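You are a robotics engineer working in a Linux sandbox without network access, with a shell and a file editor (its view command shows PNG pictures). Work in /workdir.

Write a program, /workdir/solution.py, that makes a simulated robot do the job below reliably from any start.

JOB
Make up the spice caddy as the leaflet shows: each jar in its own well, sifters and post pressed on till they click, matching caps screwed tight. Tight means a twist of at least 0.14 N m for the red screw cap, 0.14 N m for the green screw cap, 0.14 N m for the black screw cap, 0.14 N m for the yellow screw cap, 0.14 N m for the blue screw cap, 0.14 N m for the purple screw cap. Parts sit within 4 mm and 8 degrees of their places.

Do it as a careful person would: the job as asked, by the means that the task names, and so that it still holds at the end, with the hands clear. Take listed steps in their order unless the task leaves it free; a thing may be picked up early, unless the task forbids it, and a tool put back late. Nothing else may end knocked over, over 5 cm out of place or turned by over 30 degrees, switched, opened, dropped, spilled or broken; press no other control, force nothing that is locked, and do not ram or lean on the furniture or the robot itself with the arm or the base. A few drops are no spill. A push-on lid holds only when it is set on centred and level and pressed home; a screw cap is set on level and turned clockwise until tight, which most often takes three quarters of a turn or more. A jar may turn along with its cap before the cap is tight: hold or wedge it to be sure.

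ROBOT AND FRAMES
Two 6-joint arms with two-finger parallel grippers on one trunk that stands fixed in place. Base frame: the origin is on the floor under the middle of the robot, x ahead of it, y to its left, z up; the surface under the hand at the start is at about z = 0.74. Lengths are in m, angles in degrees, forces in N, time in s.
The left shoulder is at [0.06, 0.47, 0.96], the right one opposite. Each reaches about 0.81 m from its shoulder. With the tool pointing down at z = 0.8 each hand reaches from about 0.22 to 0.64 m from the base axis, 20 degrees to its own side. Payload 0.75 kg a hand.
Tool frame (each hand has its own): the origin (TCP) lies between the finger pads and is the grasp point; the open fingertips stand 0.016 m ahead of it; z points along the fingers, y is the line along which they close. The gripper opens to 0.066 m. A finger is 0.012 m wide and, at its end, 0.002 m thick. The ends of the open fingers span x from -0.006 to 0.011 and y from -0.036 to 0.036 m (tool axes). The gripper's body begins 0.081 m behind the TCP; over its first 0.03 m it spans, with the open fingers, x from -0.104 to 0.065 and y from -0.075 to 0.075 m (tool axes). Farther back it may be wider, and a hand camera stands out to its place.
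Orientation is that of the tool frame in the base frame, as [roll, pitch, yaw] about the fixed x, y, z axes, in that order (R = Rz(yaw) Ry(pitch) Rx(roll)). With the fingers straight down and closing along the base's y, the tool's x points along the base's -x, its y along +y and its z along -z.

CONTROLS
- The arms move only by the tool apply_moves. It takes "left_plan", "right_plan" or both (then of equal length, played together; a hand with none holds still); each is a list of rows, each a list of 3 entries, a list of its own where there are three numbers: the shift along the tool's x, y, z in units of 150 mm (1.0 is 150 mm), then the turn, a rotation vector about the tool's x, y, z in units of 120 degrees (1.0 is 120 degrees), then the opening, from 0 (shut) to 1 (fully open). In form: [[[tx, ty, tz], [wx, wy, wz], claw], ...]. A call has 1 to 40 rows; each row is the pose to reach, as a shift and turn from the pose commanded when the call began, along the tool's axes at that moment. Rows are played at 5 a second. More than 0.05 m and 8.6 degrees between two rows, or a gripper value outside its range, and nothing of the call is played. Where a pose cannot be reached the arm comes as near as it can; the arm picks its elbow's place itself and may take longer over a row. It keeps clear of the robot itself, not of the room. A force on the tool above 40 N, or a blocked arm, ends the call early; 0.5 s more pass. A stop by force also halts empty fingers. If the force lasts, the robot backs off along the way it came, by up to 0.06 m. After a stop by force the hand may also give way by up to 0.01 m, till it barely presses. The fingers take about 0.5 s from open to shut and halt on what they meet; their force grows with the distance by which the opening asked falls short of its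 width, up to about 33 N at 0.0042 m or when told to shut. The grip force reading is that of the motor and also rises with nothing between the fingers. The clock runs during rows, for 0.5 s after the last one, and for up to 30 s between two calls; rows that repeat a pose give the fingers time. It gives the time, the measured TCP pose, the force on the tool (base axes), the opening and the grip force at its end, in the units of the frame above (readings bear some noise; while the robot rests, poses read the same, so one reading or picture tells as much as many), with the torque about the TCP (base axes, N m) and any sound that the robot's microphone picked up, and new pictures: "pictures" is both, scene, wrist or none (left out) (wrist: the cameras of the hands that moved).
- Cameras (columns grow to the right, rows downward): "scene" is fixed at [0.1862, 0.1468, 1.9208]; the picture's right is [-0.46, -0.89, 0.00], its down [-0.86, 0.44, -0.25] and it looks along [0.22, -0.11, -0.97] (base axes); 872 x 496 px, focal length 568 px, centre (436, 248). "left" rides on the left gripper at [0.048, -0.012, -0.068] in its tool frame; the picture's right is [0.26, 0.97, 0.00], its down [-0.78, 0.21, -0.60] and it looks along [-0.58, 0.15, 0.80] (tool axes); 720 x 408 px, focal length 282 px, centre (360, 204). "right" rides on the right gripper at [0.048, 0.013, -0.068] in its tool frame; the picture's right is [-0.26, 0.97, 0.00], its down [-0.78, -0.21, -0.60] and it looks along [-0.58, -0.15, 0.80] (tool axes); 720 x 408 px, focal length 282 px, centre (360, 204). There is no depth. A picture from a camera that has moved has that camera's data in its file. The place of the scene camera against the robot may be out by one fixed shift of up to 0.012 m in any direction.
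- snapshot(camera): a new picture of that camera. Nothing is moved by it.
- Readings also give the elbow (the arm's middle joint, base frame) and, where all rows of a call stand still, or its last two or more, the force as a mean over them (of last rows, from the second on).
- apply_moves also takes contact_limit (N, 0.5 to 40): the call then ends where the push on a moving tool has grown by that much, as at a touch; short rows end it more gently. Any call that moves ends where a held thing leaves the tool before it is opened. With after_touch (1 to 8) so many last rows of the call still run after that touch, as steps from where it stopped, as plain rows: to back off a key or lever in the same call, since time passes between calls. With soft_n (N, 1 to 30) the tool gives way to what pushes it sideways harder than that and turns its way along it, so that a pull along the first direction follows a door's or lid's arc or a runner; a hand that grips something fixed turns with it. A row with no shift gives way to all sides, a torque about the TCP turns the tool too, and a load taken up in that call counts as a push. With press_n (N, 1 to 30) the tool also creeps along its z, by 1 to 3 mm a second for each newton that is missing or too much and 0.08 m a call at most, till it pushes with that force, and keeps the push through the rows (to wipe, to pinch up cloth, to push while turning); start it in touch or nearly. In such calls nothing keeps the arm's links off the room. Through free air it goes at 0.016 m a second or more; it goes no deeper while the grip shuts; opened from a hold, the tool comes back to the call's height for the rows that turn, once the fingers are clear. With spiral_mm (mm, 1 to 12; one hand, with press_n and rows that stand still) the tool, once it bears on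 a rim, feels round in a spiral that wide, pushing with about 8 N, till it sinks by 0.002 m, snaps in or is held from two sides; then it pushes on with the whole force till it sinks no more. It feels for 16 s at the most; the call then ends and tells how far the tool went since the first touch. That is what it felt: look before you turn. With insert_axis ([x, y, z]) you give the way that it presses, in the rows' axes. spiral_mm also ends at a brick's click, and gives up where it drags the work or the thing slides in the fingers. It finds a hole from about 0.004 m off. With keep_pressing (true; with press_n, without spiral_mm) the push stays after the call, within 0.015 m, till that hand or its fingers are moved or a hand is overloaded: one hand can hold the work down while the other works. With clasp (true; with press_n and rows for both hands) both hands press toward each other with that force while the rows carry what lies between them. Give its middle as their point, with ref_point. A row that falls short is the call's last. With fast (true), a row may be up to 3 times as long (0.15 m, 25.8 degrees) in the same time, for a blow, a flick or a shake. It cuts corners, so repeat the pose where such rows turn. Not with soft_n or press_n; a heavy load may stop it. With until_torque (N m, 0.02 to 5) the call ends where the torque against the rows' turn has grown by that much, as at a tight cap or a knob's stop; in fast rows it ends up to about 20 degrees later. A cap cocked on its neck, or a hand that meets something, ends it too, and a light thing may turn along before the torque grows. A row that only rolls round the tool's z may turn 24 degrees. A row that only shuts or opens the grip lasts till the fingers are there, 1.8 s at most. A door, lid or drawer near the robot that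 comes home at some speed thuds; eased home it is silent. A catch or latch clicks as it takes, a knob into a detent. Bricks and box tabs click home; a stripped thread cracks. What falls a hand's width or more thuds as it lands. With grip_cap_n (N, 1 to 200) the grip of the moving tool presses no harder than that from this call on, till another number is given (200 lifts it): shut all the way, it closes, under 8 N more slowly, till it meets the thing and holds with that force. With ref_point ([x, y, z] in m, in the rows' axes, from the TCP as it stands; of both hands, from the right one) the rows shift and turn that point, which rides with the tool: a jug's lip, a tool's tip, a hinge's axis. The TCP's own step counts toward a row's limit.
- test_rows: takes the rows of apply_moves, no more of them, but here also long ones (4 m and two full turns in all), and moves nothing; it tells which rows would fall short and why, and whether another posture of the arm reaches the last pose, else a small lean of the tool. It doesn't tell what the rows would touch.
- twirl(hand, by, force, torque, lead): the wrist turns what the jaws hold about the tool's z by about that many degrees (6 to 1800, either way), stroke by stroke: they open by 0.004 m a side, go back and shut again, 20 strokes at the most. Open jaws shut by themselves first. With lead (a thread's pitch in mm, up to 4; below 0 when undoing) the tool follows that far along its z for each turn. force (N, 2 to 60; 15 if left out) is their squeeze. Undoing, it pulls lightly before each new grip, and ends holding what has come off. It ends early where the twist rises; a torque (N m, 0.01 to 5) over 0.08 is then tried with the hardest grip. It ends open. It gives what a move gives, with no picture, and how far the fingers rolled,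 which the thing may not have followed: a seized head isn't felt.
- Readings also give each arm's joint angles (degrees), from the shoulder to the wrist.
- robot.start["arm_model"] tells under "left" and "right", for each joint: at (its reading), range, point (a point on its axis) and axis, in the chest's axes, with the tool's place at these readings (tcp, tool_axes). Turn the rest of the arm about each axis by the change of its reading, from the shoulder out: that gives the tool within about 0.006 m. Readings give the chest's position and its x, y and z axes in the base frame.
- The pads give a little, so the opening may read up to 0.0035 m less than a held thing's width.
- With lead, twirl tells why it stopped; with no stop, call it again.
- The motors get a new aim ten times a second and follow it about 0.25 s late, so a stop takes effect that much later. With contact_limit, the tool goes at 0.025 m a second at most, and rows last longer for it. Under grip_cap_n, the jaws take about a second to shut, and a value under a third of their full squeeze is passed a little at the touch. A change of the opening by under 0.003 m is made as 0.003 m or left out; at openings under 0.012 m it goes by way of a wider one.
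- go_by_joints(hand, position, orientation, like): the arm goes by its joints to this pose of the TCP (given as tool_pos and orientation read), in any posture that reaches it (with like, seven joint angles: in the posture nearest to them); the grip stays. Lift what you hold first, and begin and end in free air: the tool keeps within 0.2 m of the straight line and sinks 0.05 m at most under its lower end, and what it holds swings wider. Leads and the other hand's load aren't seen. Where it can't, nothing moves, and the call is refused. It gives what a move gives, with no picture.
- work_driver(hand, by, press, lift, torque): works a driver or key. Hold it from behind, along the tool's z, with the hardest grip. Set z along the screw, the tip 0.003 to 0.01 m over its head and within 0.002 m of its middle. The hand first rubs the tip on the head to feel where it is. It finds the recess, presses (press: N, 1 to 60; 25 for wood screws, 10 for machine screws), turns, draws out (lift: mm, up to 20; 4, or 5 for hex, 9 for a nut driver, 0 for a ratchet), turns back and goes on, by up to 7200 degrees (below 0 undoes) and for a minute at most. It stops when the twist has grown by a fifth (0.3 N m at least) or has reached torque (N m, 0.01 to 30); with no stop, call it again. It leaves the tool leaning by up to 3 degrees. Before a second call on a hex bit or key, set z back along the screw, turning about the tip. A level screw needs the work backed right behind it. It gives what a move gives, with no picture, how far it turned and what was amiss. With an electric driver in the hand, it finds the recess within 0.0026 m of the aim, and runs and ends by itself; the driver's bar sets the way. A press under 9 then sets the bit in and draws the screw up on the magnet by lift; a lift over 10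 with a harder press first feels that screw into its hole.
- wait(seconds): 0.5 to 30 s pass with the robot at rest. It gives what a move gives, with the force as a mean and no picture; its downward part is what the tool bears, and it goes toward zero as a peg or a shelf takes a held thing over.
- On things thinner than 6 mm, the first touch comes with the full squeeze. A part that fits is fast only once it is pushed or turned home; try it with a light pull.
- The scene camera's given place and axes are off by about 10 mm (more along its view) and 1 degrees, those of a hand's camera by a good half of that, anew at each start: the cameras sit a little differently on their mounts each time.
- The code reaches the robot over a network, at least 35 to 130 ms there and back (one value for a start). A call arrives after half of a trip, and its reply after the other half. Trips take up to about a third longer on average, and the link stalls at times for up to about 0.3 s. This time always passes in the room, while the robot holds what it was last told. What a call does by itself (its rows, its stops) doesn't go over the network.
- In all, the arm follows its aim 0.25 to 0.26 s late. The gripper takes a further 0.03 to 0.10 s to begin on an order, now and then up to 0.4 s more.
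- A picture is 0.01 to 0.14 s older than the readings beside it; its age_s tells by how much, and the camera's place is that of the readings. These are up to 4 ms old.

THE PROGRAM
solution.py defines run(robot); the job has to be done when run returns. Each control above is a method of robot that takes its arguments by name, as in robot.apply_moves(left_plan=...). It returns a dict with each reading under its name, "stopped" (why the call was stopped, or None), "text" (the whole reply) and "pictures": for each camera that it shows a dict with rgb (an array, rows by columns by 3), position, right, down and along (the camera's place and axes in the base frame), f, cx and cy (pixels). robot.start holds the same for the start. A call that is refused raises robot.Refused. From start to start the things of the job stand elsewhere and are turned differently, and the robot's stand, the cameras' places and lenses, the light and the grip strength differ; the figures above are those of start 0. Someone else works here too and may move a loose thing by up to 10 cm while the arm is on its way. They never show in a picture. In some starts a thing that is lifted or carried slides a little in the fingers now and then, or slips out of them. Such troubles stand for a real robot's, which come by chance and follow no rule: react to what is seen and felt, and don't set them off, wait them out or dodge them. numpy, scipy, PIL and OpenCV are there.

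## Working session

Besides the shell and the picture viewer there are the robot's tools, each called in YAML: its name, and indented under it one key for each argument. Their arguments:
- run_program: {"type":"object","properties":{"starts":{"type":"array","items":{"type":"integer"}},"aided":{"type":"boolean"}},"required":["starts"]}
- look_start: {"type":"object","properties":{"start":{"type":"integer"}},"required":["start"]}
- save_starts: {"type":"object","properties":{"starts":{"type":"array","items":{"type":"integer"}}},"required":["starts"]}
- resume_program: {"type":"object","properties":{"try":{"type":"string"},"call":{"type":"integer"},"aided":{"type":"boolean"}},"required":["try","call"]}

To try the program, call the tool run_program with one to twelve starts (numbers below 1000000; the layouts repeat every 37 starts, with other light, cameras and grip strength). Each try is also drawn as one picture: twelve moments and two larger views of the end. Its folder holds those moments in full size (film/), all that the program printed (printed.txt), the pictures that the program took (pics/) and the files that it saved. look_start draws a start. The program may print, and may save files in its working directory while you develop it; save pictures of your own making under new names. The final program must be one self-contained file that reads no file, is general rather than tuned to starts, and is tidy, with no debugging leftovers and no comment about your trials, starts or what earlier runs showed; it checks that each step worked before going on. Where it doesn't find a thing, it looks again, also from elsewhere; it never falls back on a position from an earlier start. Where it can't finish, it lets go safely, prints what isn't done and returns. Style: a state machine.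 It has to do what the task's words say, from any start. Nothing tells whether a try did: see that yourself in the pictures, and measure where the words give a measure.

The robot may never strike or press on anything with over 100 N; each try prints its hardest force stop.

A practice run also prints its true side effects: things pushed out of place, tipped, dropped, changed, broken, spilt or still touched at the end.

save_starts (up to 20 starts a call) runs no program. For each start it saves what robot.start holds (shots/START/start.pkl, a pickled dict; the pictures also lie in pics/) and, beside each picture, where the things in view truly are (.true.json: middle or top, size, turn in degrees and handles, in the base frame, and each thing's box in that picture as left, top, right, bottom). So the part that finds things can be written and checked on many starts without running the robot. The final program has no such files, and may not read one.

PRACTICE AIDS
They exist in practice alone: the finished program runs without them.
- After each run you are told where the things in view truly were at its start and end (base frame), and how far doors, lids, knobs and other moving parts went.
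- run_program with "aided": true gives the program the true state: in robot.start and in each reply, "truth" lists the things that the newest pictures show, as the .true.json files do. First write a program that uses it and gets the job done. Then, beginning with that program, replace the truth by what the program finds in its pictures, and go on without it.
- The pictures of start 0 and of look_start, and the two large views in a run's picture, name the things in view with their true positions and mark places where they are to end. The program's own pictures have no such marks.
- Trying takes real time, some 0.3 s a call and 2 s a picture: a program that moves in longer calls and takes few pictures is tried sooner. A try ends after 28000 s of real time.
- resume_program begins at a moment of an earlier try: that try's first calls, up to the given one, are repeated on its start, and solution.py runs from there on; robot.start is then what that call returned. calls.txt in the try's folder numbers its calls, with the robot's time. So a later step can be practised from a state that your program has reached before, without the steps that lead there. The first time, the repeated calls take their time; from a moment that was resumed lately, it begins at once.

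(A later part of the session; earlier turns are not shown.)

```bash
cd /workdir; ls; ls dev runs; wc -l dev/*.py; cat solution.py
```

```text
dev
pics
runs
shots
solution.py
start0
v
dev:
M1.pkl
V5.pkl
__pycache__
boot.py
cal0.py
cal_6.pkl
exp.py
g1.py
g2.py
g3.py
g4.py
g5.py
kin0.py
mont.py
plot.py
show.py
tex.pkl
views.pkl
vs.pkl

runs:
003_start0
004_start17
004_start19
004_start6
005_start0
005_start37
005_start74
006_start6
007_start6
   38 dev/boot.py
   29 dev/cal0.py
   37 dev/exp.py
   31 dev/g1.py
   22 dev/g2.py
   30 dev/g3.py
   14 dev/g4.py
   26 dev/g5.py
   65 dev/kin0.py
   18 dev/mont.py
   12 dev/plot.py
   20 dev/show.py
  342 total
import sys; sys.path.insert(0,'/workdir/dev')
from exp import *
def run(robot):
    b=X(robot,'6');h='left'
    try:
        b.go(b.park,pic='both',say=False)
        for name,wx,off in(('thyme',0,0),('paprika',-.08,.003)):
            t=b.th(name);yaw=(t['yaw']+75)%90-75
            b.pick(h,name,np.array(t['centre'])+[0,0,.02],ori(yaw))
            W=caddyW(b.last);c=(W@[wx,-.046,0,1])[:3];cy=b.th('caddy')['yaw']+90
            b.mv(h,T(ori(cy),[*c[:2],.96]),pic='wrist');G=T(ori(cy),[*c[:2],.778+.072+.008]);b.mv(h,G,n=3,pic='wrist');b.tell('over',h,name)
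            t=b.th(name);G[:2,3]=b.tool(h)[:2,3]+c[:2]-t['centre'][:2]+[off,0];G[:3,:3]=ori(cy+((cy-t['yaw']+45)%90-45));b.mv(h,G,n=3,pic='wrist');print(c);b.tell('over',h,name)
            for i in range(7): b.rel(h,[0,0,-.008],v=.004,hold=0);b.tell('down',h,name)
            if b.th(name)['centre'][2]>.81:
                b.rel(h,[0,0,0],press_n=8,spiral_mm=5);b.cmd[h]=pose(b.last,h);b.tell('spiral',h,name)
            b.rel(h,[0,0,0],g=.9);b.tell('open',h,name);b.rel(h,[0,0,.12]);print(b.th('caddy'))
        t=b.th('sifter',[.315,0,.74]);name='sifter'
        b.pick(h,name,np.array([*t['centre'][:2],.758]),ori(-40))
        j=b.th('thyme');c=np.array(j['centre']);top=j['foot_top_z'][1]
        G=T(ori(-40),[*c[:2],top+.018+.006]);b.mv(h,T(ori(-40),[*c[:2],.92]),pic='wrist');b.mv(h,G,n=3,pic='wrist');b.tell('over',h,name)
        G[:2,3]=b.tool(h)[:2,3]+c[:2]-b.th(name,G[:3,3])['centre'][:2];b.mv(h,G,n=3,pic='wrist');print(j);b.tell('over',h,name)
        for i in range(9): b.rel(h,[0,0,-.006],v=.004,hold=0);b.tell('down',h,name)
        b.rel(h,[0,0,.025]);b.tell('ease',h,name)
        b.rel(h,[0,0,0],g=.9);b.tell('open',h,name);b.rel(h,[0,0,.12]);b.tell('away',h,name)
        b.go(b.park,pic='both',say=False)
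        name='green';t=b.th(name)
        b.pick('right',name,np.array(t['centre'])+[0,0,.008],ori(40))
        b.mv('right',T(ori(50),[.3,-.02,.9]));b.mv('right',T(ori(50),[.3,-.02,.762]),n=2);b.rel('right',[0,0,0],g=1);b.rel('right',[0,0,.15]);b.go(b.park,pic='both',say=False)
        t=b.th(name);b.pick(h,name,np.array(t['centre'])+[0,0,.010],ori(-40))
        j=b.th('thyme');c=np.array(j['centre'])
        G=T(ori(-40),[*c[:2],top+.023+.01]);b.mv(h,T(ori(-40),[*c[:2],.93]),pic='wrist');b.mv(h,G,n=3,pic='wrist');b.tell('over',h,name)
        G[:2,3]=b.tool(h)[:2,3]+c[:2]-b.th(name,G[:3,3])['centre'][:2];b.mv(h,G,n=3,pic='wrist');print(j);b.tell('over',h,name)
        for i in range(6): b.rel(h,[0,0,-.006],v=.004,hold=0);b.tell('down',h,name)
        b.call('twirl',h,hand=h,by=720,force=20,torque=.2,lead=3);b.tell('twirl',h,name)
        b.rel(h,[0,0,0]);b.tell('after',h,name);print(b.th('thyme'),b.th('caddy'))
        b.rel(h,[0,0,.1],pic='both');b.tell('after',h,name)
    finally: b.end()
```

```bash
cd /workdir; cat dev/kin0.py dev/boot.py dev/cal0.py dev/exp.py dev/show.py dev/mont.py
```

```text
import numpy as np, time
from scipy.spatial.transform import Rotation as Ro
def Rx(a): c,s=np.cos(a),np.sin(a); return np.array([[1,0,0],[0,c,-s],[0,s,c]])
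def Ry(a): c,s=np.cos(a),np.sin(a); return np.array([[c,0,s],[0,1,0],[-s,0,c]])
def Rz(a): c,s=np.cos(a),np.sin(a); return np.array([[c,-s,0],[s,c,0],[0,0,1]])
rad=np.radians
C=np.array([[0,0,1.],[0,1,0],[-1,0,0]])
SH={'left':np.array([.06,.47,.96]),'right':np.array([.06,-.47,.96])}
LO=rad([-175,-104,2,-175,-105,-175]);HI=rad([175,70,178,175,126,175])
def T(R,p):
    M=np.eye(4);M[:3,:3]=R;M[:3,3]=p;return M
def joints(r,h):
    q=rad(np.array(r[h+'_joint angles'])[[0,1,3,4,5,6]])
    return q*([-1,1,1,-1,1,-1] if h=='left' else 1)
def fk(h,q):
    A=Rz(q[0]);F=A@Ry(q[1]+q[2]-np.pi/2)
    R=F@Rx(q[3])@Ry(q[4])@Rx(q[5])@C
    return T(R,SH[h]+A@Ry(q[1])@[.05955,0,.3]+F[:,0]*.3+R[:,2]*.199744)
def ik(h,M,flip=False):
    W=M[:3,3]-M[:3,2]*.199744-SH[h]
    a=np.arctan2(W[1],W[0]);r=np.hypot(W[0],W[1]);d=np.hypot(r,W[2]);L=np.hypot(.05955,.3)
    if d>L+.3-1e-4: return None
    el=np.arctan2(W[2],r);b=np.arccos((L*L+d*d-.09)/(2*L*d));c=np.arccos((.09+d*d-L*L)/(.6*d))
    s=np.pi/2-el-b-np.arctan2(.05955,.3);pitch=c-el
    N=(Rz(a)@Ry(pitch)).T@M[:3,:3]@C.T
    w=np.arccos(np.clip(N[0,0],-1,1));sg=-1 if flip else 1
    return np.array([a,s,pitch+np.pi/2-s,np.arctan2(sg*N[1,0],-sg*N[2,0]),sg*w,np.arctan2(sg*N[0,1],sg*N[0,2])])
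def ok(h,M):
    q=ik(h,M); return q is not None and (q>LO+.05).all() and (q<HI-.05).all() and q[2]>rad(28) and q[4]>rad(12)
def pose(r,h): return T(Ro.from_euler('xyz',r[h+'_orientation'],degrees=True).as_matrix(),r[h+'_tool_pos'])
DOWN=np.diag([-1.,1,-1])
def ori(yaw,tilt=0,roll=0): return Rz(rad(yaw))@Ry(-rad(tilt))@DOWN@Rz(rad(roll))
def camT(p): 
    R=np.array([p['right'],p['down'],p['along']]).T;u,_,v=np.linalg.svd(R);return T(u@v,p['position'])
def diff(A,B): return np.r_[(A[:3,3]-B[:3,3])*1000,Ro.from_matrix(A[:3,:3]@B[:3,:3].T).as_rotvec(degrees=True)]
class B:
    def __init__(s,robot):
        s.r=robot; s.last=robot.start; s.cmd={h:pose(robot.start,h) for h in SH}; s.log=[robot.start]; s.g={h:1 for h in SH}
    def go(s,tg,g=None,pic='wrist',v=.04,w=8,hold=2,say=True,**k):
        D={};n=1
        for h,M in tg.items():
            X=np.linalg.inv(s.cmd[h])@M; D[h]=X[:3,3],Ro.from_matrix(X[:3,:3]).as_rotvec(degrees=True)
            n=max(n,int(max(np.linalg.norm(D[h][0])/v,np.linalg.norm(D[h][1])/w))+1)
            if g is not None: s.g[h]=g
        pl={h+'_plan':[[list(d*min(i,n)/n/0.15),list(w_*min(i,n)/n/120),s.g[h]] for i in range(1,n+1+hold)] for h,(d,w_) in D.items()}
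        r=s.r.apply_moves(**pl,pictures=pic,**k)
        s.last=r; s.log.append(r)
        for h,M in tg.items():
            s.cmd[h]=M if not r['stopped'] else pose(r,h)
            r[h+'_cmd']=M
            if say: print(len(s.log)-1,h,M[:3,3].round(3),'t',r['time'],'err',diff(pose(r,h),M).round(1),r[h+'_contact_force'],r[h+'_width'],r['stopped'] or '',[(a,b) for a,b in r.items() if a not in s.log[0] and 'mean' not in a and 'allow' not in a and 'cmd' not in a])
        return r
def mount(robot,h): return np.linalg.inv(pose(robot.start,h))@camT(robot.start['pictures'][h])
def lerp(A,B,f): return T(A[:3,:3]@Ro.from_rotvec(f*Ro.from_matrix(A[:3,:3].T@B[:3,:3]).as_rotvec()).as_matrix(),A[:3,3]*(1-f)+B[:3,3]*f)
def views(b,h,c,n,rng,dist=(.19,.33),zmin=.9,xmax=.6,ymax=.52,tilt=(-25,35),yaw=50,roll=60,az=None,pic='wrist'):
    X=mount(b.r,h);c=np.array(c);k=0
    if az is None: az=np.degrees(np.arctan2(*(c-SH[h])[1::-1]))
    for _ in range(20000):
        R=ori(az+rng.uniform(-yaw,yaw),rng.uniform(*tilt),rng.uniform(-roll,roll))
        p=c+rng.normal(0,.01,3)-R@(X[:3,:3]@[0.08 if h=='left' else -.08,-.3,1]*rng.uniform(*dist)+X[:3,3]);M=T(R,p)
        if not ok(h,M) or p[2]<zmin or p[0]>xmax or p[1]>ymax or p[0]<.24: continue
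        if abs(ik(h,M)[5]-ik(h,b.cmd[h])[5])>2.6 or not all(ok(h,lerp(b.cmd[h],M,f)) for f in np.linspace(0,1,9)[1:]): continue
        b.go({h:M},pic=pic,say=False);k+=1
        if b.last['stopped']: print(b.last['stopped'])
        if k==n: break
import sys; sys.path.insert(0,'/workdir/dev')
from kin0 import *
import pickle,cv2
from scipy.optimize import least_squares
inv=np.linalg.inv
def Kof(p): return np.array([[p['f'],0,p['cx']-.5],[0,p['f'],p['cy']-.5],[0,0,1]])
def proj(p,M,X):
    Y=np.atleast_2d(X)@M[:3,:3].T+M[:3,3];return Y[:,:2]/Y[:,2:]*p['f']+[p['cx']-.5,p['cy']-.5]
def ortho(p,M,x0,x1,y0,y1,res,z=0,im=None):
    A=np.array([[res,0,x0+res/2],[0,-res,y1-res/2],[0,0,z],[0,0,1]]);H=Kof(p)@M[:3]@A
    return cv2.warpPerspective(p['rgb'] if im is None else im,H,(round((x1-x0)/res),round((y1-y0)/res)),flags=cv2.INTER_CUBIC|cv2.WARP_INVERSE_MAP)
def dT(x): return T(Ro.from_rotvec(x[:3]).as_matrix(),x[3:6])
LAB=[(x,y) for y in(-.083,.083) for x in(-.08,0,.08)]
def sub(c,i,j):
    f=lambda a,b,d:.5*(a-d)/(a-2*b+d-1e-9)
    if 0<i<c.shape[0]-1 and 0<j<c.shape[1]-1: return i+f(*c[i-1:i+2,j]),j+f(*c[i,j-1:j+2])
    return i,j
def caddy_pose(p,M,tex,res=.0005):
    M0=M
    for m,parts in((.035,1),(.008,1),(.003,2),(.002,2),(.002,2)):
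        X=[];U=[]
        for (x,y),t in zip(LAB,tex):
            if t is None: continue
            for k in range(parts):
                w=.068/parts;cx=x-.034+w*(k+.5);tt=t[:,k*t.shape[1]//parts:(k+1)*t.shape[1]//parts]
                o=ortho(p,M,cx-w/2-m,cx+w/2+m,y-.010-m,y+.010+m,res).astype('f')
                c=cv2.matchTemplate(o,tt.astype('f'),cv2.TM_CCOEFF_NORMED) if m<.02 else cv2.matchTemplate(cv2.GaussianBlur(o,(0,0),2),cv2.GaussianBlur(tt.astype('f'),(0,0),2),cv2.TM_CCOEFF_NORMED)
                i,j=np.unravel_index(c.argmax(),c.shape)
                if c.max()<(.6 if parts==1 else .85): continue
                i,j=sub(c,i,j);X.append((cx,y,0));U.append(proj(p,M,(cx-m+j*res,y+m-i*res,0))[0])
        if len(X)<2*parts: return None,0,0,None
        X=np.array(X);U=np.array(U)
        r=least_squares(lambda d:np.r_[(proj(p,dT(d)@M0,X)-U).ravel(),d[:3]*(20 if parts==1 else 1),d[3:]*(100 if parts==1 else 5)],np.zeros(6),loss='soft_l1',f_scale=.7)
        M=dT(r.x)@M0
    return M,len(X),r.fun[:-6].std(),(X,U)
def cut(p,M): return [ortho(p,M,x-.034,x+.034,y-.010,y+.010,.0005) for x,y in LAB]
def caddyW(r):
    t=r['truth'][0];return T(Rz(rad(t['yaw'])),[*t['centre'][:2],.777])
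from boot import *
np.set_printoptions(suppress=True,linewidth=200)
TEX=pickle.load(open('/workdir/dev/tex.pkl','rb'))
def calib(L,W,upto=999):
    vs=[];X={h:inv(pose(L[0],h))@camT(L[0]['pictures'][h]) for h in SH}
    for r in L[1:upto]:
        for h in SH:
            if h not in r['pictures']: continue
            p=r['pictures'][h];M,n,e,XU=caddy_pose(p,inv(camT(p))@W,TEX)
            if n>=6 and e<.3: vs.append((h,ik(h,pose(r,h)),XU,p))
    sig=np.array([[.02,.015,.02,.05,.03,.05],[.015]*3+[.006]*3]*2+[[.002,.002,.005,.0005,.0005,.004]])
    def res(x):
        P=x.reshape(5,6)*sig;o=[x*.3]
        for h,q,XU,p in vs:
            k=2*(h=='right');o.append((proj(p,inv(fk(h,q+P[k])@X[h]@dT(P[k+1]))@W@dT(P[4]),XU[0])-XU[1]).ravel())
        return np.concatenate(o)
    r=least_squares(res,np.zeros(30),max_nfev=10);P=r.x.reshape(5,6)*sig
    return {h:(P[k],X[h]@dT(P[k+1])) for h,k in(('left',0),('right',2))},W@dT(P[4]),r.fun[30:].std()
def true_tool(c,r,h): return fk(h,ik(h,pose(r,h))+c[h][0])
if __name__=='__main__':
  V={}
  for s in(0,37,74):
    L=pickle.load(open(f'runs/005_start{s}/log.pkl','rb'));c,W,e=calib(L,caddyW(L[0]),36);print(s,e,W[:3,3])
    for h in SH: print(np.degrees(c[h][0]).round(2),c[h][1][:3,3].round(4))
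    for i,r in enumerate(L):
        for h in SH:
            if h in r['pictures']: 
                V[s,i,h[0]]=dict(r['pictures'][h],T=true_tool(c,r,h)@c[h][1],X=c[h][1],tool={a[0]:true_tool(c,r,a) for a in SH},w=r[h+'_width'],truth=r['truth'])
  pickle.dump(V,open('dev/V5.pkl','wb'))
from cal0 import *
import os
class X(B):
    def __init__(s,robot,tag):
        B.__init__(s,robot);s.rng=np.random.default_rng(1);s.so=sys.stdout;sys.stdout=open('out.txt','w',buffering=1)
        s.park={'left':T(ori(0),[.36,.35,1.02]),'right':T(ori(0),[.36,-.35,1.02])}
        s.g={h:1 if robot.start[h+'_width']>.06 else 0 for h in SH}
        f=f'/workdir/dev/cal_{tag}.pkl'
        if not os.path.exists(f):
            s.go(s.park,pic='both',say=False);s.log=[s.last];s.r.start=s.last;cad=np.array(s.last['truth'][0]['centre'])
            for h in SH: views(s,h,cad,9,s.rng,xmax=cad[0]+.03,roll=90);s.go({h:s.park[h]},pic='none',say=False)
            pickle.dump(calib(s.log,caddyW(s.log[0]))[0],open(f,'wb'))
        s.c=pickle.load(open(f,'rb'))
    def tool(s,h): return true_tool(s.c,s.last,h)
    def mv(s,h,G,n=0,tol=.0012,pic='none',**k):
        R=fk(h,ik(h,G)-s.c[h][0]);r=s.go({h:R},pic='none' if n else pic,say=False,**k)
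        for i in range(n):
            if np.linalg.norm(diff(pose(r,h),R)[:3])<tol*1000: break
            r=s.go({h:R@inv(pose(r,h))@s.cmd[h]},pic='none',say=False,hold=0)
        if n and pic!='none': r=s.go({h:s.cmd[h]},pic=pic,say=False,hold=0)
        if r['stopped']: print('STOP',r['stopped'])
        return r
    def rel(s,h,d,pic='wrist',**k): return s.go({h:T(np.eye(3),d)@s.cmd[h]},pic=pic,say=False,**k)
    def th(s,name,near=None):
        c=[t for t in s.last['truth'] if name in t['name']]
        if not c: return None
        return c[0] if near is None else min(c,key=lambda t:np.linalg.norm(np.array(t['centre'])-near))
    def tell(s,tag,h,name):
        r=s.last;P=s.tool(h)[:3,3];t=s.th(name,P)
        print(tag,r['time'],'tcp',P.round(4),'lag',diff(pose(r,h),s.cmd[h])[:3].round(1),'F',r[h+'_contact_force'],'Mz',r[h+'_ft_torque'][2],'w',r[h+'_width'],r[h+'_gripper_force'],t and (t['centre'],t['yaw'],t['tilt']),r['stopped'] or '',
          {a:b for a,b in r.items() if not a.startswith(('left_','right_','chest')) and a not in('text','time','pictures','truth','stopped') and 'allow' not in a} or '')
    def call(s,fn,h,**k):
        s.last=getattr(s.r,fn)(**k);s.log.append(s.last);s.cmd[h]=pose(s.last,h)
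    def end(s): sys.stdout=s.so;pickle.dump(s.log,open('log.pkl','wb'))
    def pick(s,h,name,p,R,g=1):
        s.mv(h,T(R,[p[0],p[1],.93]),g=g);s.mv(h,T(R,p+[0,0,.05]),pic='wrist');s.mv(h,T(R,p+[0,0,.012]),v=.015,n=2);s.mv(h,T(R,p),n=3,v=.01,pic='wrist');s.tell('at',h,name)
        s.rel(h,[0,0,0],g=0,hold=3);s.tell('shut',h,name);s.mv(h,T(R,[p[0],p[1],.96]),pic='wrist');s.tell('up',h,name)
from cal0 import *
from mont import mont
V=pickle.load(open('/workdir/dev/V5.pkl','rb'))
def im(k,gam=.7):
    a=(255*(V[k]['rgb'][...,::-1]/255)**gam).astype('u1').copy();cv2.putText(a,str(k),(3,14),0,.5,(0,255,255));return a
def tri(obs,fr=None):
    A=np.zeros((3,3));b=np.zeros(3);R=[]
    for k,(u,v) in obs.items():
        p=V[k];M=p['T'] if fr is None else inv(fr(p))@p['T'];d=M[:3,:3]@[(u-360)/p['f'],(v-204)/p['f'],1];d/=np.linalg.norm(d);P=np.eye(3)-np.outer(d,d);A+=P;b+=P@M[:3,3];R.append((P,M[:3,3]))
    x=np.linalg.solve(A,b);return x.round(4),np.round([np.linalg.norm(P@(x-o))*1000 for P,o in R],1)
def face(key,o,z,x=None,rx=.035,z0=-.01,z1=.115,res=.00025,off=0,grid=.01):
    p=V[key];o=np.array(o,float);z=np.array(z,float);z/=np.linalg.norm(z)
    if x is None: x=np.cross(z,p['T'][:3,3]-o)
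    x=x/np.linalg.norm(x);n=np.cross(x,z)
    a=ortho(p,inv(p['T'])@T(np.array([x,z,n]).T,o+n*off),-rx,rx,z0,z1,res,im=im(key))
    for g in np.arange(-.2,.2,grid):
        u=int(round((g+rx)/res));v=int(round((z1-g)/res))
        cv2.line(a,(u,0),(u,8),(0,255,0));cv2.line(a,(0,v),(8,v),(0,255,0));cv2.putText(a,'%d'%round(g*1000),(10,v+4),0,.35,(0,255,0))
        for g2 in np.arange(-.2,.2,grid): cv2.circle(a,(u,int(round((z1-g2)/res))),1,(0,255,0),-1)
    return a
import sys,cv2,numpy as np
def mont(files,out,cols=2,scale=1.0,crop=None):
    ims=[]
    for f in files:
        im=cv2.imread(f) if isinstance(f,str) else f
        if crop: im=im[crop[1]:crop[3],crop[0]:crop[2]]
        if scale!=1: im=cv2.resize(im,None,fx=scale,fy=scale,interpolation=cv2.INTER_CUBIC if scale>1 else cv2.INTER_AREA)
        im=im.copy()
        if isinstance(f,str): cv2.putText(im,f[-32:],(3,12),0,0.4,(0,255,255),1)
        ims.append(im)
    h=max(i.shape[0] for i in ims);w=max(i.shape[1] for i in ims)
    rows=(len(ims)+cols-1)//cols
    M=np.zeros((rows*h,cols*w,3),np.uint8)
    for k,i in enumerate(ims):
        M[k//cols*h:k//cols*h+i.shape[0],k%cols*w:k%cols*w+i.shape[1]]=i
    cv2.imwrite(out,M)
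if __name__=='__main__':
    mont(sys.argv[4:],sys.argv[1],int(sys.argv[2]),float(sys.argv[3]))
```

View /workdir/start0/pics/000_scene.png

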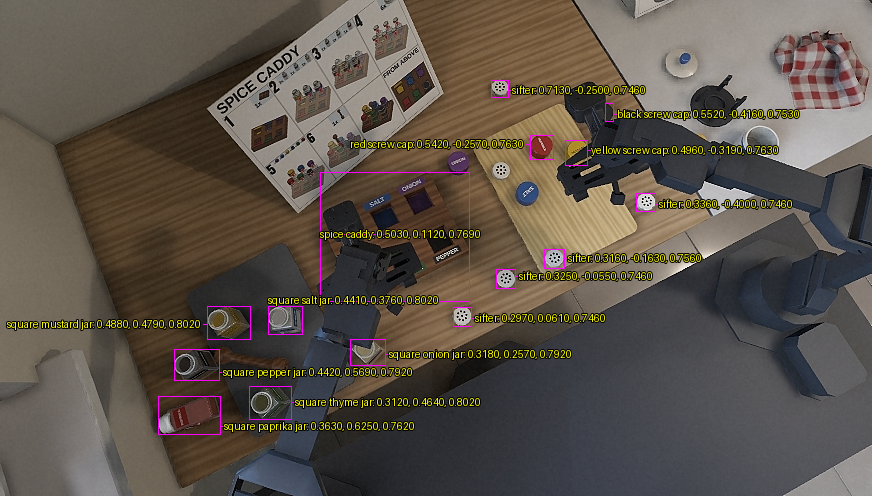

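```bash
cd /workdir; ls runs/007_start6 runs/007_start6/pics | head -120 | tr '\n' ' '; cat runs/007_start6/out.txt | cut -c1-260 | head -90
```

```text
runs/007_start6: calls.txt film film.png log.pkl out.txt pics printed.txt solution.py  runs/007_start6/pics: 108_left.json 108_left.png 108_scene.json 108_scene.png 109_left.json 109_left.png 109_right.json 109_right.png 109_scene.json 109_scene.png 110_left.json 110_left.png 111_left.json 111_left.png 112_left.json 112_left.png 114_left.json 114_left.png 115_left.json 115_left.png 116_left.json 116_left.png 118_left.json 118_left.png 119_left.json 119_left.png 120_left.json 120_left.png 123_right.json 123_right.png 124_right.json 124_right.png 126_right.json 126_right.png 127_right.json 127_right.png 128_right.json 128_right.png 130_right.json 130_right.png 131_right.json 131_right.png 132_right.json 132_right.png 133_right.json 133_right.png 136_left.json 136_left.png 136_right.json 136_right.png 136_scene.json 136_scene.png 138_left.json 138_left.png 146_left.json 146_left.png 147_left.json 147_left.png 148_left.json 148_left.png 149_left.json 149_left.png 155_left.json 155_left.png 160_left.json 160_left.png 161_left.json 161_left.png 162_left.json 162_left.png 164_left.json 164_left.png 165_left.json 165_left.png 166_left.json 166_left.png 167_left.json 167_left.png 168_left.json 168_left.png 169_left.json 169_left.png 171_left.json 171_left.png 172_left.json 172_left.png 174_left.json 174_left.png 180_left.json 180_left.png 181_left.json 181_left.png 182_left.json 182_left.png 183_left.json 183_left.png 186_left.json 186_left.png 189_left.json 189_left.png 191_left.json 191_left.png 192_left.json 192_left.png 193_left.json 193_left.png 194_left.json 194_left.png 195_left.json at 180.8 tcp [0.3463 0.2306 0.8105] lag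 [ 8.8 -5.9 14.8] F [-0.3, 0.8, 1.0] Mz -0.01 w 0.0659 0.1 ([0.347, 0.229, 0.792], -160.0, 0)  
shut 182.5 tcp [0.3462 0.2307 0.8103] lag [ 8.7 -5.8 14.6] F [-1.5, 1.6, 2.7] Mz -0.02 w 0.0429 33.1 ([0.347, 0.229, 0.792], -160.0, 0)  
up 184.5 tcp [0.3462 0.2301 0.9625] lag [-0.8  1.1  2.5] F [0.5, 0.3, -5.5] Mz -0.01 w 0.0429 33.2 ([0.347, 0.228, 0.944], -160.0, 1)  
over 192.5 tcp [0.4052 0.071  0.8558] lag [ 6.  -2.6 14. ] F [-1.2, 2.5, -0.6] Mz -0.06 w 0.0429 33.0 ([0.407, 0.071, 0.838], -86.0, 1)  
[0.40611205 0.0707912  0.777     ]
over 197.1 tcp [0.4046 0.071  0.8572] lag [ 5.7 -0.5  1.1] F [6.5, -8.7, -2.5] Mz -0.07 w 0.0429 32.8 ([0.406, 0.071, 0.839], -86.0, 1)  
down 198.3 tcp [0.405  0.0703 0.8569] lag [ 6.1 -1.2  8.8] F [0.7, -1.1, -2.4] Mz -0.07 w 0.0429 33.2 ([0.407, 0.07, 0.839], -86.0, 1)  
down 199.6 tcp [0.4068 0.0683 0.8564] lag [ 7.9 -3.2 16.4] F [2.5, -2.7, 0.7] Mz -0.06 w 0.0429 32.8 ([0.408, 0.067, 0.838], -86.0, 2)  
down 200.8 tcp [0.4071 0.0676 0.85  ] lag [ 8.3 -3.8 18. ] F [1.3, -1.0, 0.4] Mz -0.02 w 0.0429 32.8 ([0.409, 0.067, 0.832], -86.0, 2)  
down 202.1 tcp [0.407  0.0679 0.8452] lag [ 8.2 -3.5 21.2] F [0.9, 0.3, 8.2] Mz -0.03 w 0.0429 33.1 ([0.409, 0.067, 0.827], -86.0, 2)  
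down 203.3 tcp [0.4079 0.0682 0.8448] lag [ 9.1 -3.2 28.8] F [0.3, 1.3, 16.9] Mz 0.02 w 0.0429 32.7 ([0.409, 0.068, 0.827], -86.0, 1)  
down 204.6 tcp [0.4083 0.0679 0.8447] lag [ 9.5 -3.5 36.7] F [-4.8, 6.0, 24.4] Mz 0.11 w 0.0429 33.0 ([0.41, 0.067, 0.827], -86.0, 1)  
down 205.8 tcp [0.4085 0.0679 0.8446] lag [ 9.7 -3.5 44.6] F [-7.8, 11.9, 31.9] Mz 0.16 w 0.043 32.8 ([0.41, 0.067, 0.827], -86.0, 1)  
spiral 222.5 tcp [0.4064 0.0697 0.8219] lag [0. 0. 0.] F [-1.2, 0.9, 1.9] Mz 0.04 w 0.043 33.2 ([0.409, 0.068, 0.804], -86.0, 5) stopped in row 3 (left hand): it sank and bears again, or is held from two sides; the commanded pose is now the measured one {'the 
open 223.9 tcp [0.4062 0.0695 0.822 ] lag [-0.2 -0.2  0.1] F [-1.0, 0.7, 0.9] Mz 0.02 w 0.059 0.0 ([0.411, 0.064, 0.802], -85.0, 0)  
{'name': 'spice caddy', 'centre': [0.456, 0.068, 0.769], 'size': [0.25, 0.19, 0.058], 'yaw': -85.0, 'tilt': 0, 'foot_top_z': [0.74, 0.798]}
at 235.4 tcp [0.4891 0.3946 0.8219] lag [ 3.1 -3.1  3.9] F [1.4, -1.2, 1.9] Mz 0.01 w 0.0659 0.0 ([0.489, 0.395, 0.802], -40.0, 0)  
shut 237.1 tcp [0.4891 0.3946 0.8218] lag [ 3.1 -3.1  3.8] F [4.0, -0.1, 7.5] Mz -0.04 w 0.0429 33.2 ([0.489, 0.394, 0.802], -40.0, 0)  
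up 238.9 tcp [0.4851 0.3955 0.9463] lag [ -3.8   0.4 -13.6] F [0.5, -1.0, -4.4] Mz 0.02 w 0.0429 32.7 ([0.484, 0.395, 0.926], -40.0, 2)  
over 244.6 tcp [0.4035 0.1433 0.8575] lag [ 2.7 -2.2  4.9] F [1.5, -1.6, 0.5] Mz -0.05 w 0.0429 32.8 ([0.403, 0.143, 0.837], 5.0, 0)  
[0.40320258 0.14368641 0.777     ]
over 247.5 tcp [0.4062 0.1445 0.8577] lag [-4.8  0.4 -0.1] F [-5.2, 5.0, -1.5] Mz 0.1 w 0.0429 32.4 ([0.406, 0.144, 0.838], 5.0, 0)  
down 248.6 tcp [0.408  0.1431 0.8528] lag [-3. -1.  3.] F [-3.3, 1.8, 0.2] Mz 0.09 w 0.0429 33.2 ([0.408, 0.142, 0.833], 5.0, 0)  
down 249.6 tcp [0.4098 0.1416 0.848 ] lag [-1.2 -2.5  6.2] F [-3.0, 1.5, 5.7] Mz 0.11 w 0.0429 33.3 ([0.409, 0.141, 0.828], 5.0, 0)  
down 250.7 tcp [0.4101 0.1415 0.8479] lag [-0.9 -2.6 14.1] F [-3.8, 1.6, 15.8] Mz 0.23 w 0.0429 33.1 ([0.409, 0.141, 0.828], 5.0, 0)  
down 251.7 tcp [0.4104 0.1408 0.8474] lag [-0.6 -3.3 21.6] F [-8.0, 4.8, 27.4] Mz 0.18 w 0.043 33.7 ([0.409, 0.14, 0.828], 5.0, 0)  
down 252.7 tcp [0.4108 0.1405 0.8473] lag [-0.1 -3.5 29.5] F [-11.2, 9.9, 35.5] Mz 0.16 w 0.043 32.7 ([0.41, 0.14, 0.828], 5.0, 0)  
down 254.0 tcp [0.4142 0.1381 0.8472] lag [0. 0. 0.] F [-0.4, 1.3, 0.7] Mz -0.01 w 0.043 33.2 ([0.414, 0.137, 0.828], 5.0, 0) stopped in row 2 (left hand): the force on the tool passed its limit at 41 N (the readings are from after the stop); the commanded pos
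down 255.1 tcp [0.4157 0.1368 0.847 ] lag [ 1.5 -1.3  7.8] F [0.3, 0.8, 7.8] Mz -0.04 w 0.043 32.8 ([0.415, 0.136, 0.828], 5.0, 1)  {'stops so far': '1, the hardest at 41 N'}
spiral 271.9 tcp [0.415  0.1358 0.8474] lag [0. 0. 0.] F [9.0, -2.1, 6.8] Mz -0.03 w 0.043 33.2 ([0.415, 0.135, 0.828], 6.0, 2)  {'the left tool went since the first touch': [-0.0008, -0.0009, 0.0001], 'stops so far': '1, the hardest at 41 N'}
open 273.3 tcp [0.4017 0.1294 0.844 ] lag [-13.3  -6.4  -3.4] F [0.7, -0.8, 0.6] Mz -0.06 w 0.059 0.0 ([0.416, 0.134, 0.828], 6.0, 0)  {'stops so far': '1, the hardest at 41 N'}
{'name': 'spice caddy', 'centre': [0.456, 0.068, 0.769], 'size': [0.25, 0.19, 0.058], 'yaw': -85.0, 'tilt': 0, 'foot_top_z': [0.74, 0.798]}
at 287.6 tcp [ 0.3195 -0.0024  0.7562] lag [-28.7  -8.3  -7.7] F [0.3, -5.8, 5.6] Mz 0.03 w 0.0658 0.0 ([0.315, -0.003, 0.746], -1.0, 0)  {'stops so far': '1, the hardest at 41 N'}
shut 289.2 tcp [0.3245 0.0007 0.7562] lag [-23.7  -5.2  -7.7] F [-2.7, 3.3, 2.2] Mz -0.05 w 0.0368 32.8 ([0.322, 0.003, 0.746], 0.0, 0)  {'stops so far': '1, the hardest at 41 N'}
up 291.3 tcp [ 0.3008 -0.0045  0.9366] lag [-14.2  -1.5 -23.4] F [-0.5, 1.3, -4.1] Mz -0.09 w 0.0368 32.6 ([0.298, -0.002, 0.926], -2.0, 4)  {'stops so far': '1, the hardest at 41 N'}
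over 297.9 tcp [0.4112 0.064  0.8768] lag [-19.9  -5.9 -12.9] F [-5.5, 5.5, -1.3] Mz 0.07 w 0.0368 33.4 ([0.408, 0.066, 0.867], -1.0, 1)  {'stops so far': '1, the hardest at 41 N'}
{'name': 'square thyme jar', 'centre': [0.411, 0.064, 0.802], 'size': [0.044, 0.044, 0.104], 'yaw': -87.0, 'tilt': 0, 'foot_top_z': [0.75, 0.854]}
over 302.4 tcp [0.4146 0.0604 0.8776] lag [-19.6  -7.1 -11.6] F [-3.7, 3.1, 0.2] Mz 0.07 w 0.0368 32.4 ([0.412, 0.062, 0.867], -1.0, 0)  {'stops so far': '1, the hardest at 41 N'}
down 303.5 tcp [0.4163 0.0591 0.8761] lag [-17.8  -8.4  -7. ] F [0.8, -2.6, 2.1] Mz 0.1 w 0.0368 32.7 ([0.414, 0.061, 0.866], -2.0, 0)  {'stops so far': '1, the hardest at 41 N'}
down 304.5 tcp [0.4172 0.0585 0.8722] lag [-16.9  -9.   -4.9] F [1.0, -1.7, 2.2] Mz 0.07 w 0.0368 33.2 ([0.414, 0.06, 0.862], -1.0, 1)  {'stops so far': '1, the hardest at 41 N'}
down 305.6 tcp [0.4174 0.0584 0.8696] lag [-16.7  -9.1  -1.5] F [3.0, -2.7, 8.5] Mz 0.03 w 0.0368 33.2 ([0.415, 0.06, 0.86], -2.0, 2)  {'stops so far': '1, the hardest at 41 N'}
down 306.6 tcp [0.418  0.0575 0.868 ] lag [-16.1 -10.    2.9] F [0.4, -0.7, 9.8] Mz 0.08 w 0.0368 32.7 ([0.415, 0.059, 0.858], -2.0, 9)  {'stops so far': '1, the hardest at 41 N'}
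down 307.6 tcp [0.4185 0.0571 0.8666] lag [-15.6 -10.4   7.5] F [0.1, -2.4, 14.8] Mz 0.11 w 0.0368 33.2 ([0.416, 0.059, 0.857], -3.0, 16)  {'stops so far': '1, the hardest at 41 N'}
down 308.7 tcp [0.4192 0.0566 0.8648] lag [-14.9 -10.8  11.7] F [0.6, -0.8, 17.8] Mz 0.1 w 0.0368 32.8 ([0.416, 0.059, 0.856], -2.0, 24)  {'stops so far': '1, the hardest at 41 N'}
down 309.7 tcp [0.4199 0.056  0.8634] lag [-14.2 -11.4  16.3] F [-1.6, 1.1, 20.5] Mz 0.08 w 0.0366 32.8 ([0.417, 0.058, 0.855], -1.0, 30)  {'stops so far': '1, the hardest at 41 N'}
down 310.8 tcp [0.4221 0.0552 0.8632] lag [-11.9 -12.2  22.1] F [-0.9, 1.0, 23.6] Mz 0.11 w 0.0366 32.6 ([0.419, 0.057, 0.855], -1.0, 32)  {'stops so far': '1, the hardest at 41 N'}
down 311.8 tcp [0.4247 0.0541 0.862 ] lag [ -9.3 -13.3  26.9] F [-1.1, 1.8, 24.8] Mz 0.1 w 0.0366 32.5 ([0.421, 0.056, 0.855], 0.0, 36)  {'stops so far': '1, the hardest at 41 N'}
ease 313.1 tcp [0.4207 0.0583 0.8614] lag [-13.4  -9.1   1.3] F [-0.3, 1.8, 7.5] Mz 0.08 w 0.0365 31.2 ([0.417, 0.061, 0.855], 1.0, 39)  {'stops so far': '1, the hardest at 41 N'}
open 314.5 tcp [0.4183 0.0611 0.8541] lag [-15.8  -6.4  -6. ] F [-1.3, 0.8, 1.3] Mz 0.04 w 0.0595 0.3 ([0.457, 0.024, 0.782], 113.0, 180)  {'stops so far': '1, the hardest at 41 N'}
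away 316.1 tcp [0.4178 0.0617 0.9552] lag [-16.4  -6.  -25. ] F [-0.9, 1.4, -4.3] Mz -0.12 w 0.0595 0.1 ([0.457, 0.024, 0.782], 113.0, 180)  {'stops so far': '1, the hardest at 41 N'}
at 330.5 tcp [ 0.4156 -0.2127  0.7698] lag [ 0.5  0.1 -5.5] F [1.4, 1.3, -1.3] Mz 0.0 w 0.0659 0.0 ([0.416, -0.213, 0.763], -26.0, 0)  {'stops so far': '1, the hardest at 41 N'}
shut 332.2 tcp [ 0.4157 -0.2127  0.7698] lag [ 0.6  0.1 -5.5] F [2.7, 1.2, 0.6] Mz 0.01 w 0.0446 33.5 ([0.415, -0.212, 0.763], -26.0, 0)  {'stops so far': '1, the hardest at 41 N'}
up 334.2 tcp [ 0.4151 -0.2147  0.947 ] lag [ -1.   -1.7 -12.9] F [-0.1, -0.1, -3.5] Mz 0.1 w 0.0446 32.8 ([0.415, -0.213, 0.941], -26.0, 1)  {'stops so far': '1, the hardest at 41 N'}
at 359.6 tcp [ 0.2973 -0.0157  0.7582] lag [-22.6   3.1 -24.9] F [0.4, -1.3, -3.2] Mz -0.01 w 0.0659 0.1 ([0.302, -0.032, 0.753], 1.0, 0)  {'stops so far': '1, the hardest at 41 N'}
shut 361.4 tcp [ 0.2983 -0.018   0.7606] lag [-21.5   0.8 -22.5] F [2.6, -5.4, -4.3] Mz 0.0 w 0.0 25.4 ([0.34, -0.057, 0.753], -77.0, 0)  {'stops so far': '1, the hardest at 41 N'}
up 363.5 tcp [ 0.2849 -0.0195  0.9375] lag [-16.2  -0.5 -22.5] F [-1.1, 2.4, -2.7] Mz -0.01 w 0.0 25.8 ([0.34, -0.057, 0.753], -77.0, 0)  {'stops so far': '1, the hardest at 41 N'}
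over 370.3 tcp [0.4101 0.0639 0.8852] lag [-19.6  -5.5 -15.1] F [-5.3, 5.1, -0.8] Mz 0.09 w 0.0 26.1 ([0.34, -0.057, 0.753], -77.0, 0)  {'stops so far': '1, the hardest at 41 N'}
{'name': 'square thyme jar', 'centre': [0.41, 0.064, 0.802], 'size': [0.044, 0.044, 0.104], 'yaw': -85.0, 'tilt': 0, 'foot_top_z': [0.75, 0.854]}
over 374.6 tcp [0.4796 0.1848 0.8879] lag [-18.6  -6.9 -22.9] F [-1.9, -0.6, -2.8] Mz 0.06 w 0.0 25.4 ([0.34, -0.057, 0.753], -77.0, 0)  {'stops so far': '1, the hardest at 41 N'}
down 375.7 tcp [0.4824 0.1824 0.8883] lag [-15.8  -9.2 -16.5] F [6.8, -5.1, -0.3] Mz 0.04 w 0.0 25.8 ([0.34, -0.057, 0.753], -77.0, 0)  {'stops so far': '1, the hardest at 41 N'}
down 376.7 tcp [0.4832 0.1819 0.8856] lag [-15.   -9.7 -13.2] F [5.3, -4.4, 0.0] Mz 0.06 w 0.0 25.3 ([0.34, -0.057, 0.753], -77.0, 0)  {'stops so far': '1, the hardest at 41 N'}
down 377.7 tcp [0.4835 0.182  0.883 ] lag [-14.7  -9.6  -9.8] F [3.1, -2.9, 1.3] Mz 0.07 w 0.0 26.5 ([0.34, -0.057, 0.753], -77.0, 0)  {'stops so far': '1, the hardest at 41 N'}
down 378.8 tcp [0.4838 0.1817 0.8798] lag [-14.4  -9.8  -7. ] F [1.7, -2.2, 1.9] Mz 0.01 w 0.0 25.8 ([0.34, -0.057, 0.753], -77.0, 0)  {'stops so far': '1, the hardest at 41 N'}
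down 379.8 tcp [0.4832 0.1821 0.8761] lag [-14.9  -9.4  -4.7] F [0.5, -1.5, 1.6] Mz 0.04 w 0.0 25.7 ([0.34, -0.057, 0.753], -77.0, 0)  {'stops so far': '1, the hardest at 41 N'}
down 380.9 tcp [0.484  0.1816 0.8705] lag [-14.1  -9.9  -4.3] F [2.1, -1.1, 2.7] Mz 0.07 w 0.0 25.0 ([0.34, -0.057, 0.753], -77.0, 0)  {'stops so far': '1, the hardest at 41 N'}
twirl 383.0 tcp [0.4837 0.1817 0.8696] lag [0. 0. 0.] F [1.6, -1.3, 2.7] Mz 0.05 w 0.0 25.7 ([0.34, -0.057, 0.753], -77.0, 0) the jaws are shut, and hold nothing {'stops so far': '1, the hardest at 41 N', 'fingers rolled': 0.0, 'strokes': 0}
after 384.2 tcp [0.4836 0.1819 0.8693] lag [-0.1  0.2 -0.3] F [1.3, -0.6, 2.1] Mz 0.04 w 0.0 25.3 ([0.34, -0.057, 0.753], -77.0, 0)  {'stops so far': '1, the hardest at 41 N'}
{'name': 'square thyme jar', 'centre': [0.41, 0.064, 0.802], 'size': [0.044, 0.044, 0.104], 'yaw': -85.0, 'tilt': 0, 'foot_top_z': [0.75, 0.854]} {'name': 'spice caddy', 'centre': [0.456, 0.068, 0.769], 'size': [0.25, 0.19, 0.058], 'yaw': -85.0, 'tilt': 0, 'fo
after 385.9 tcp [0.4801 0.1844 0.9516] lag [ -3.8   2.4 -18. ] F [-0.6, 0.3, -3.7] Mz -0.05 w 0.0 25.8 ([0.34, -0.057, 0.753], -77.0, 0)  {'stops so far': '1, the hardest at 41 N'}
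```

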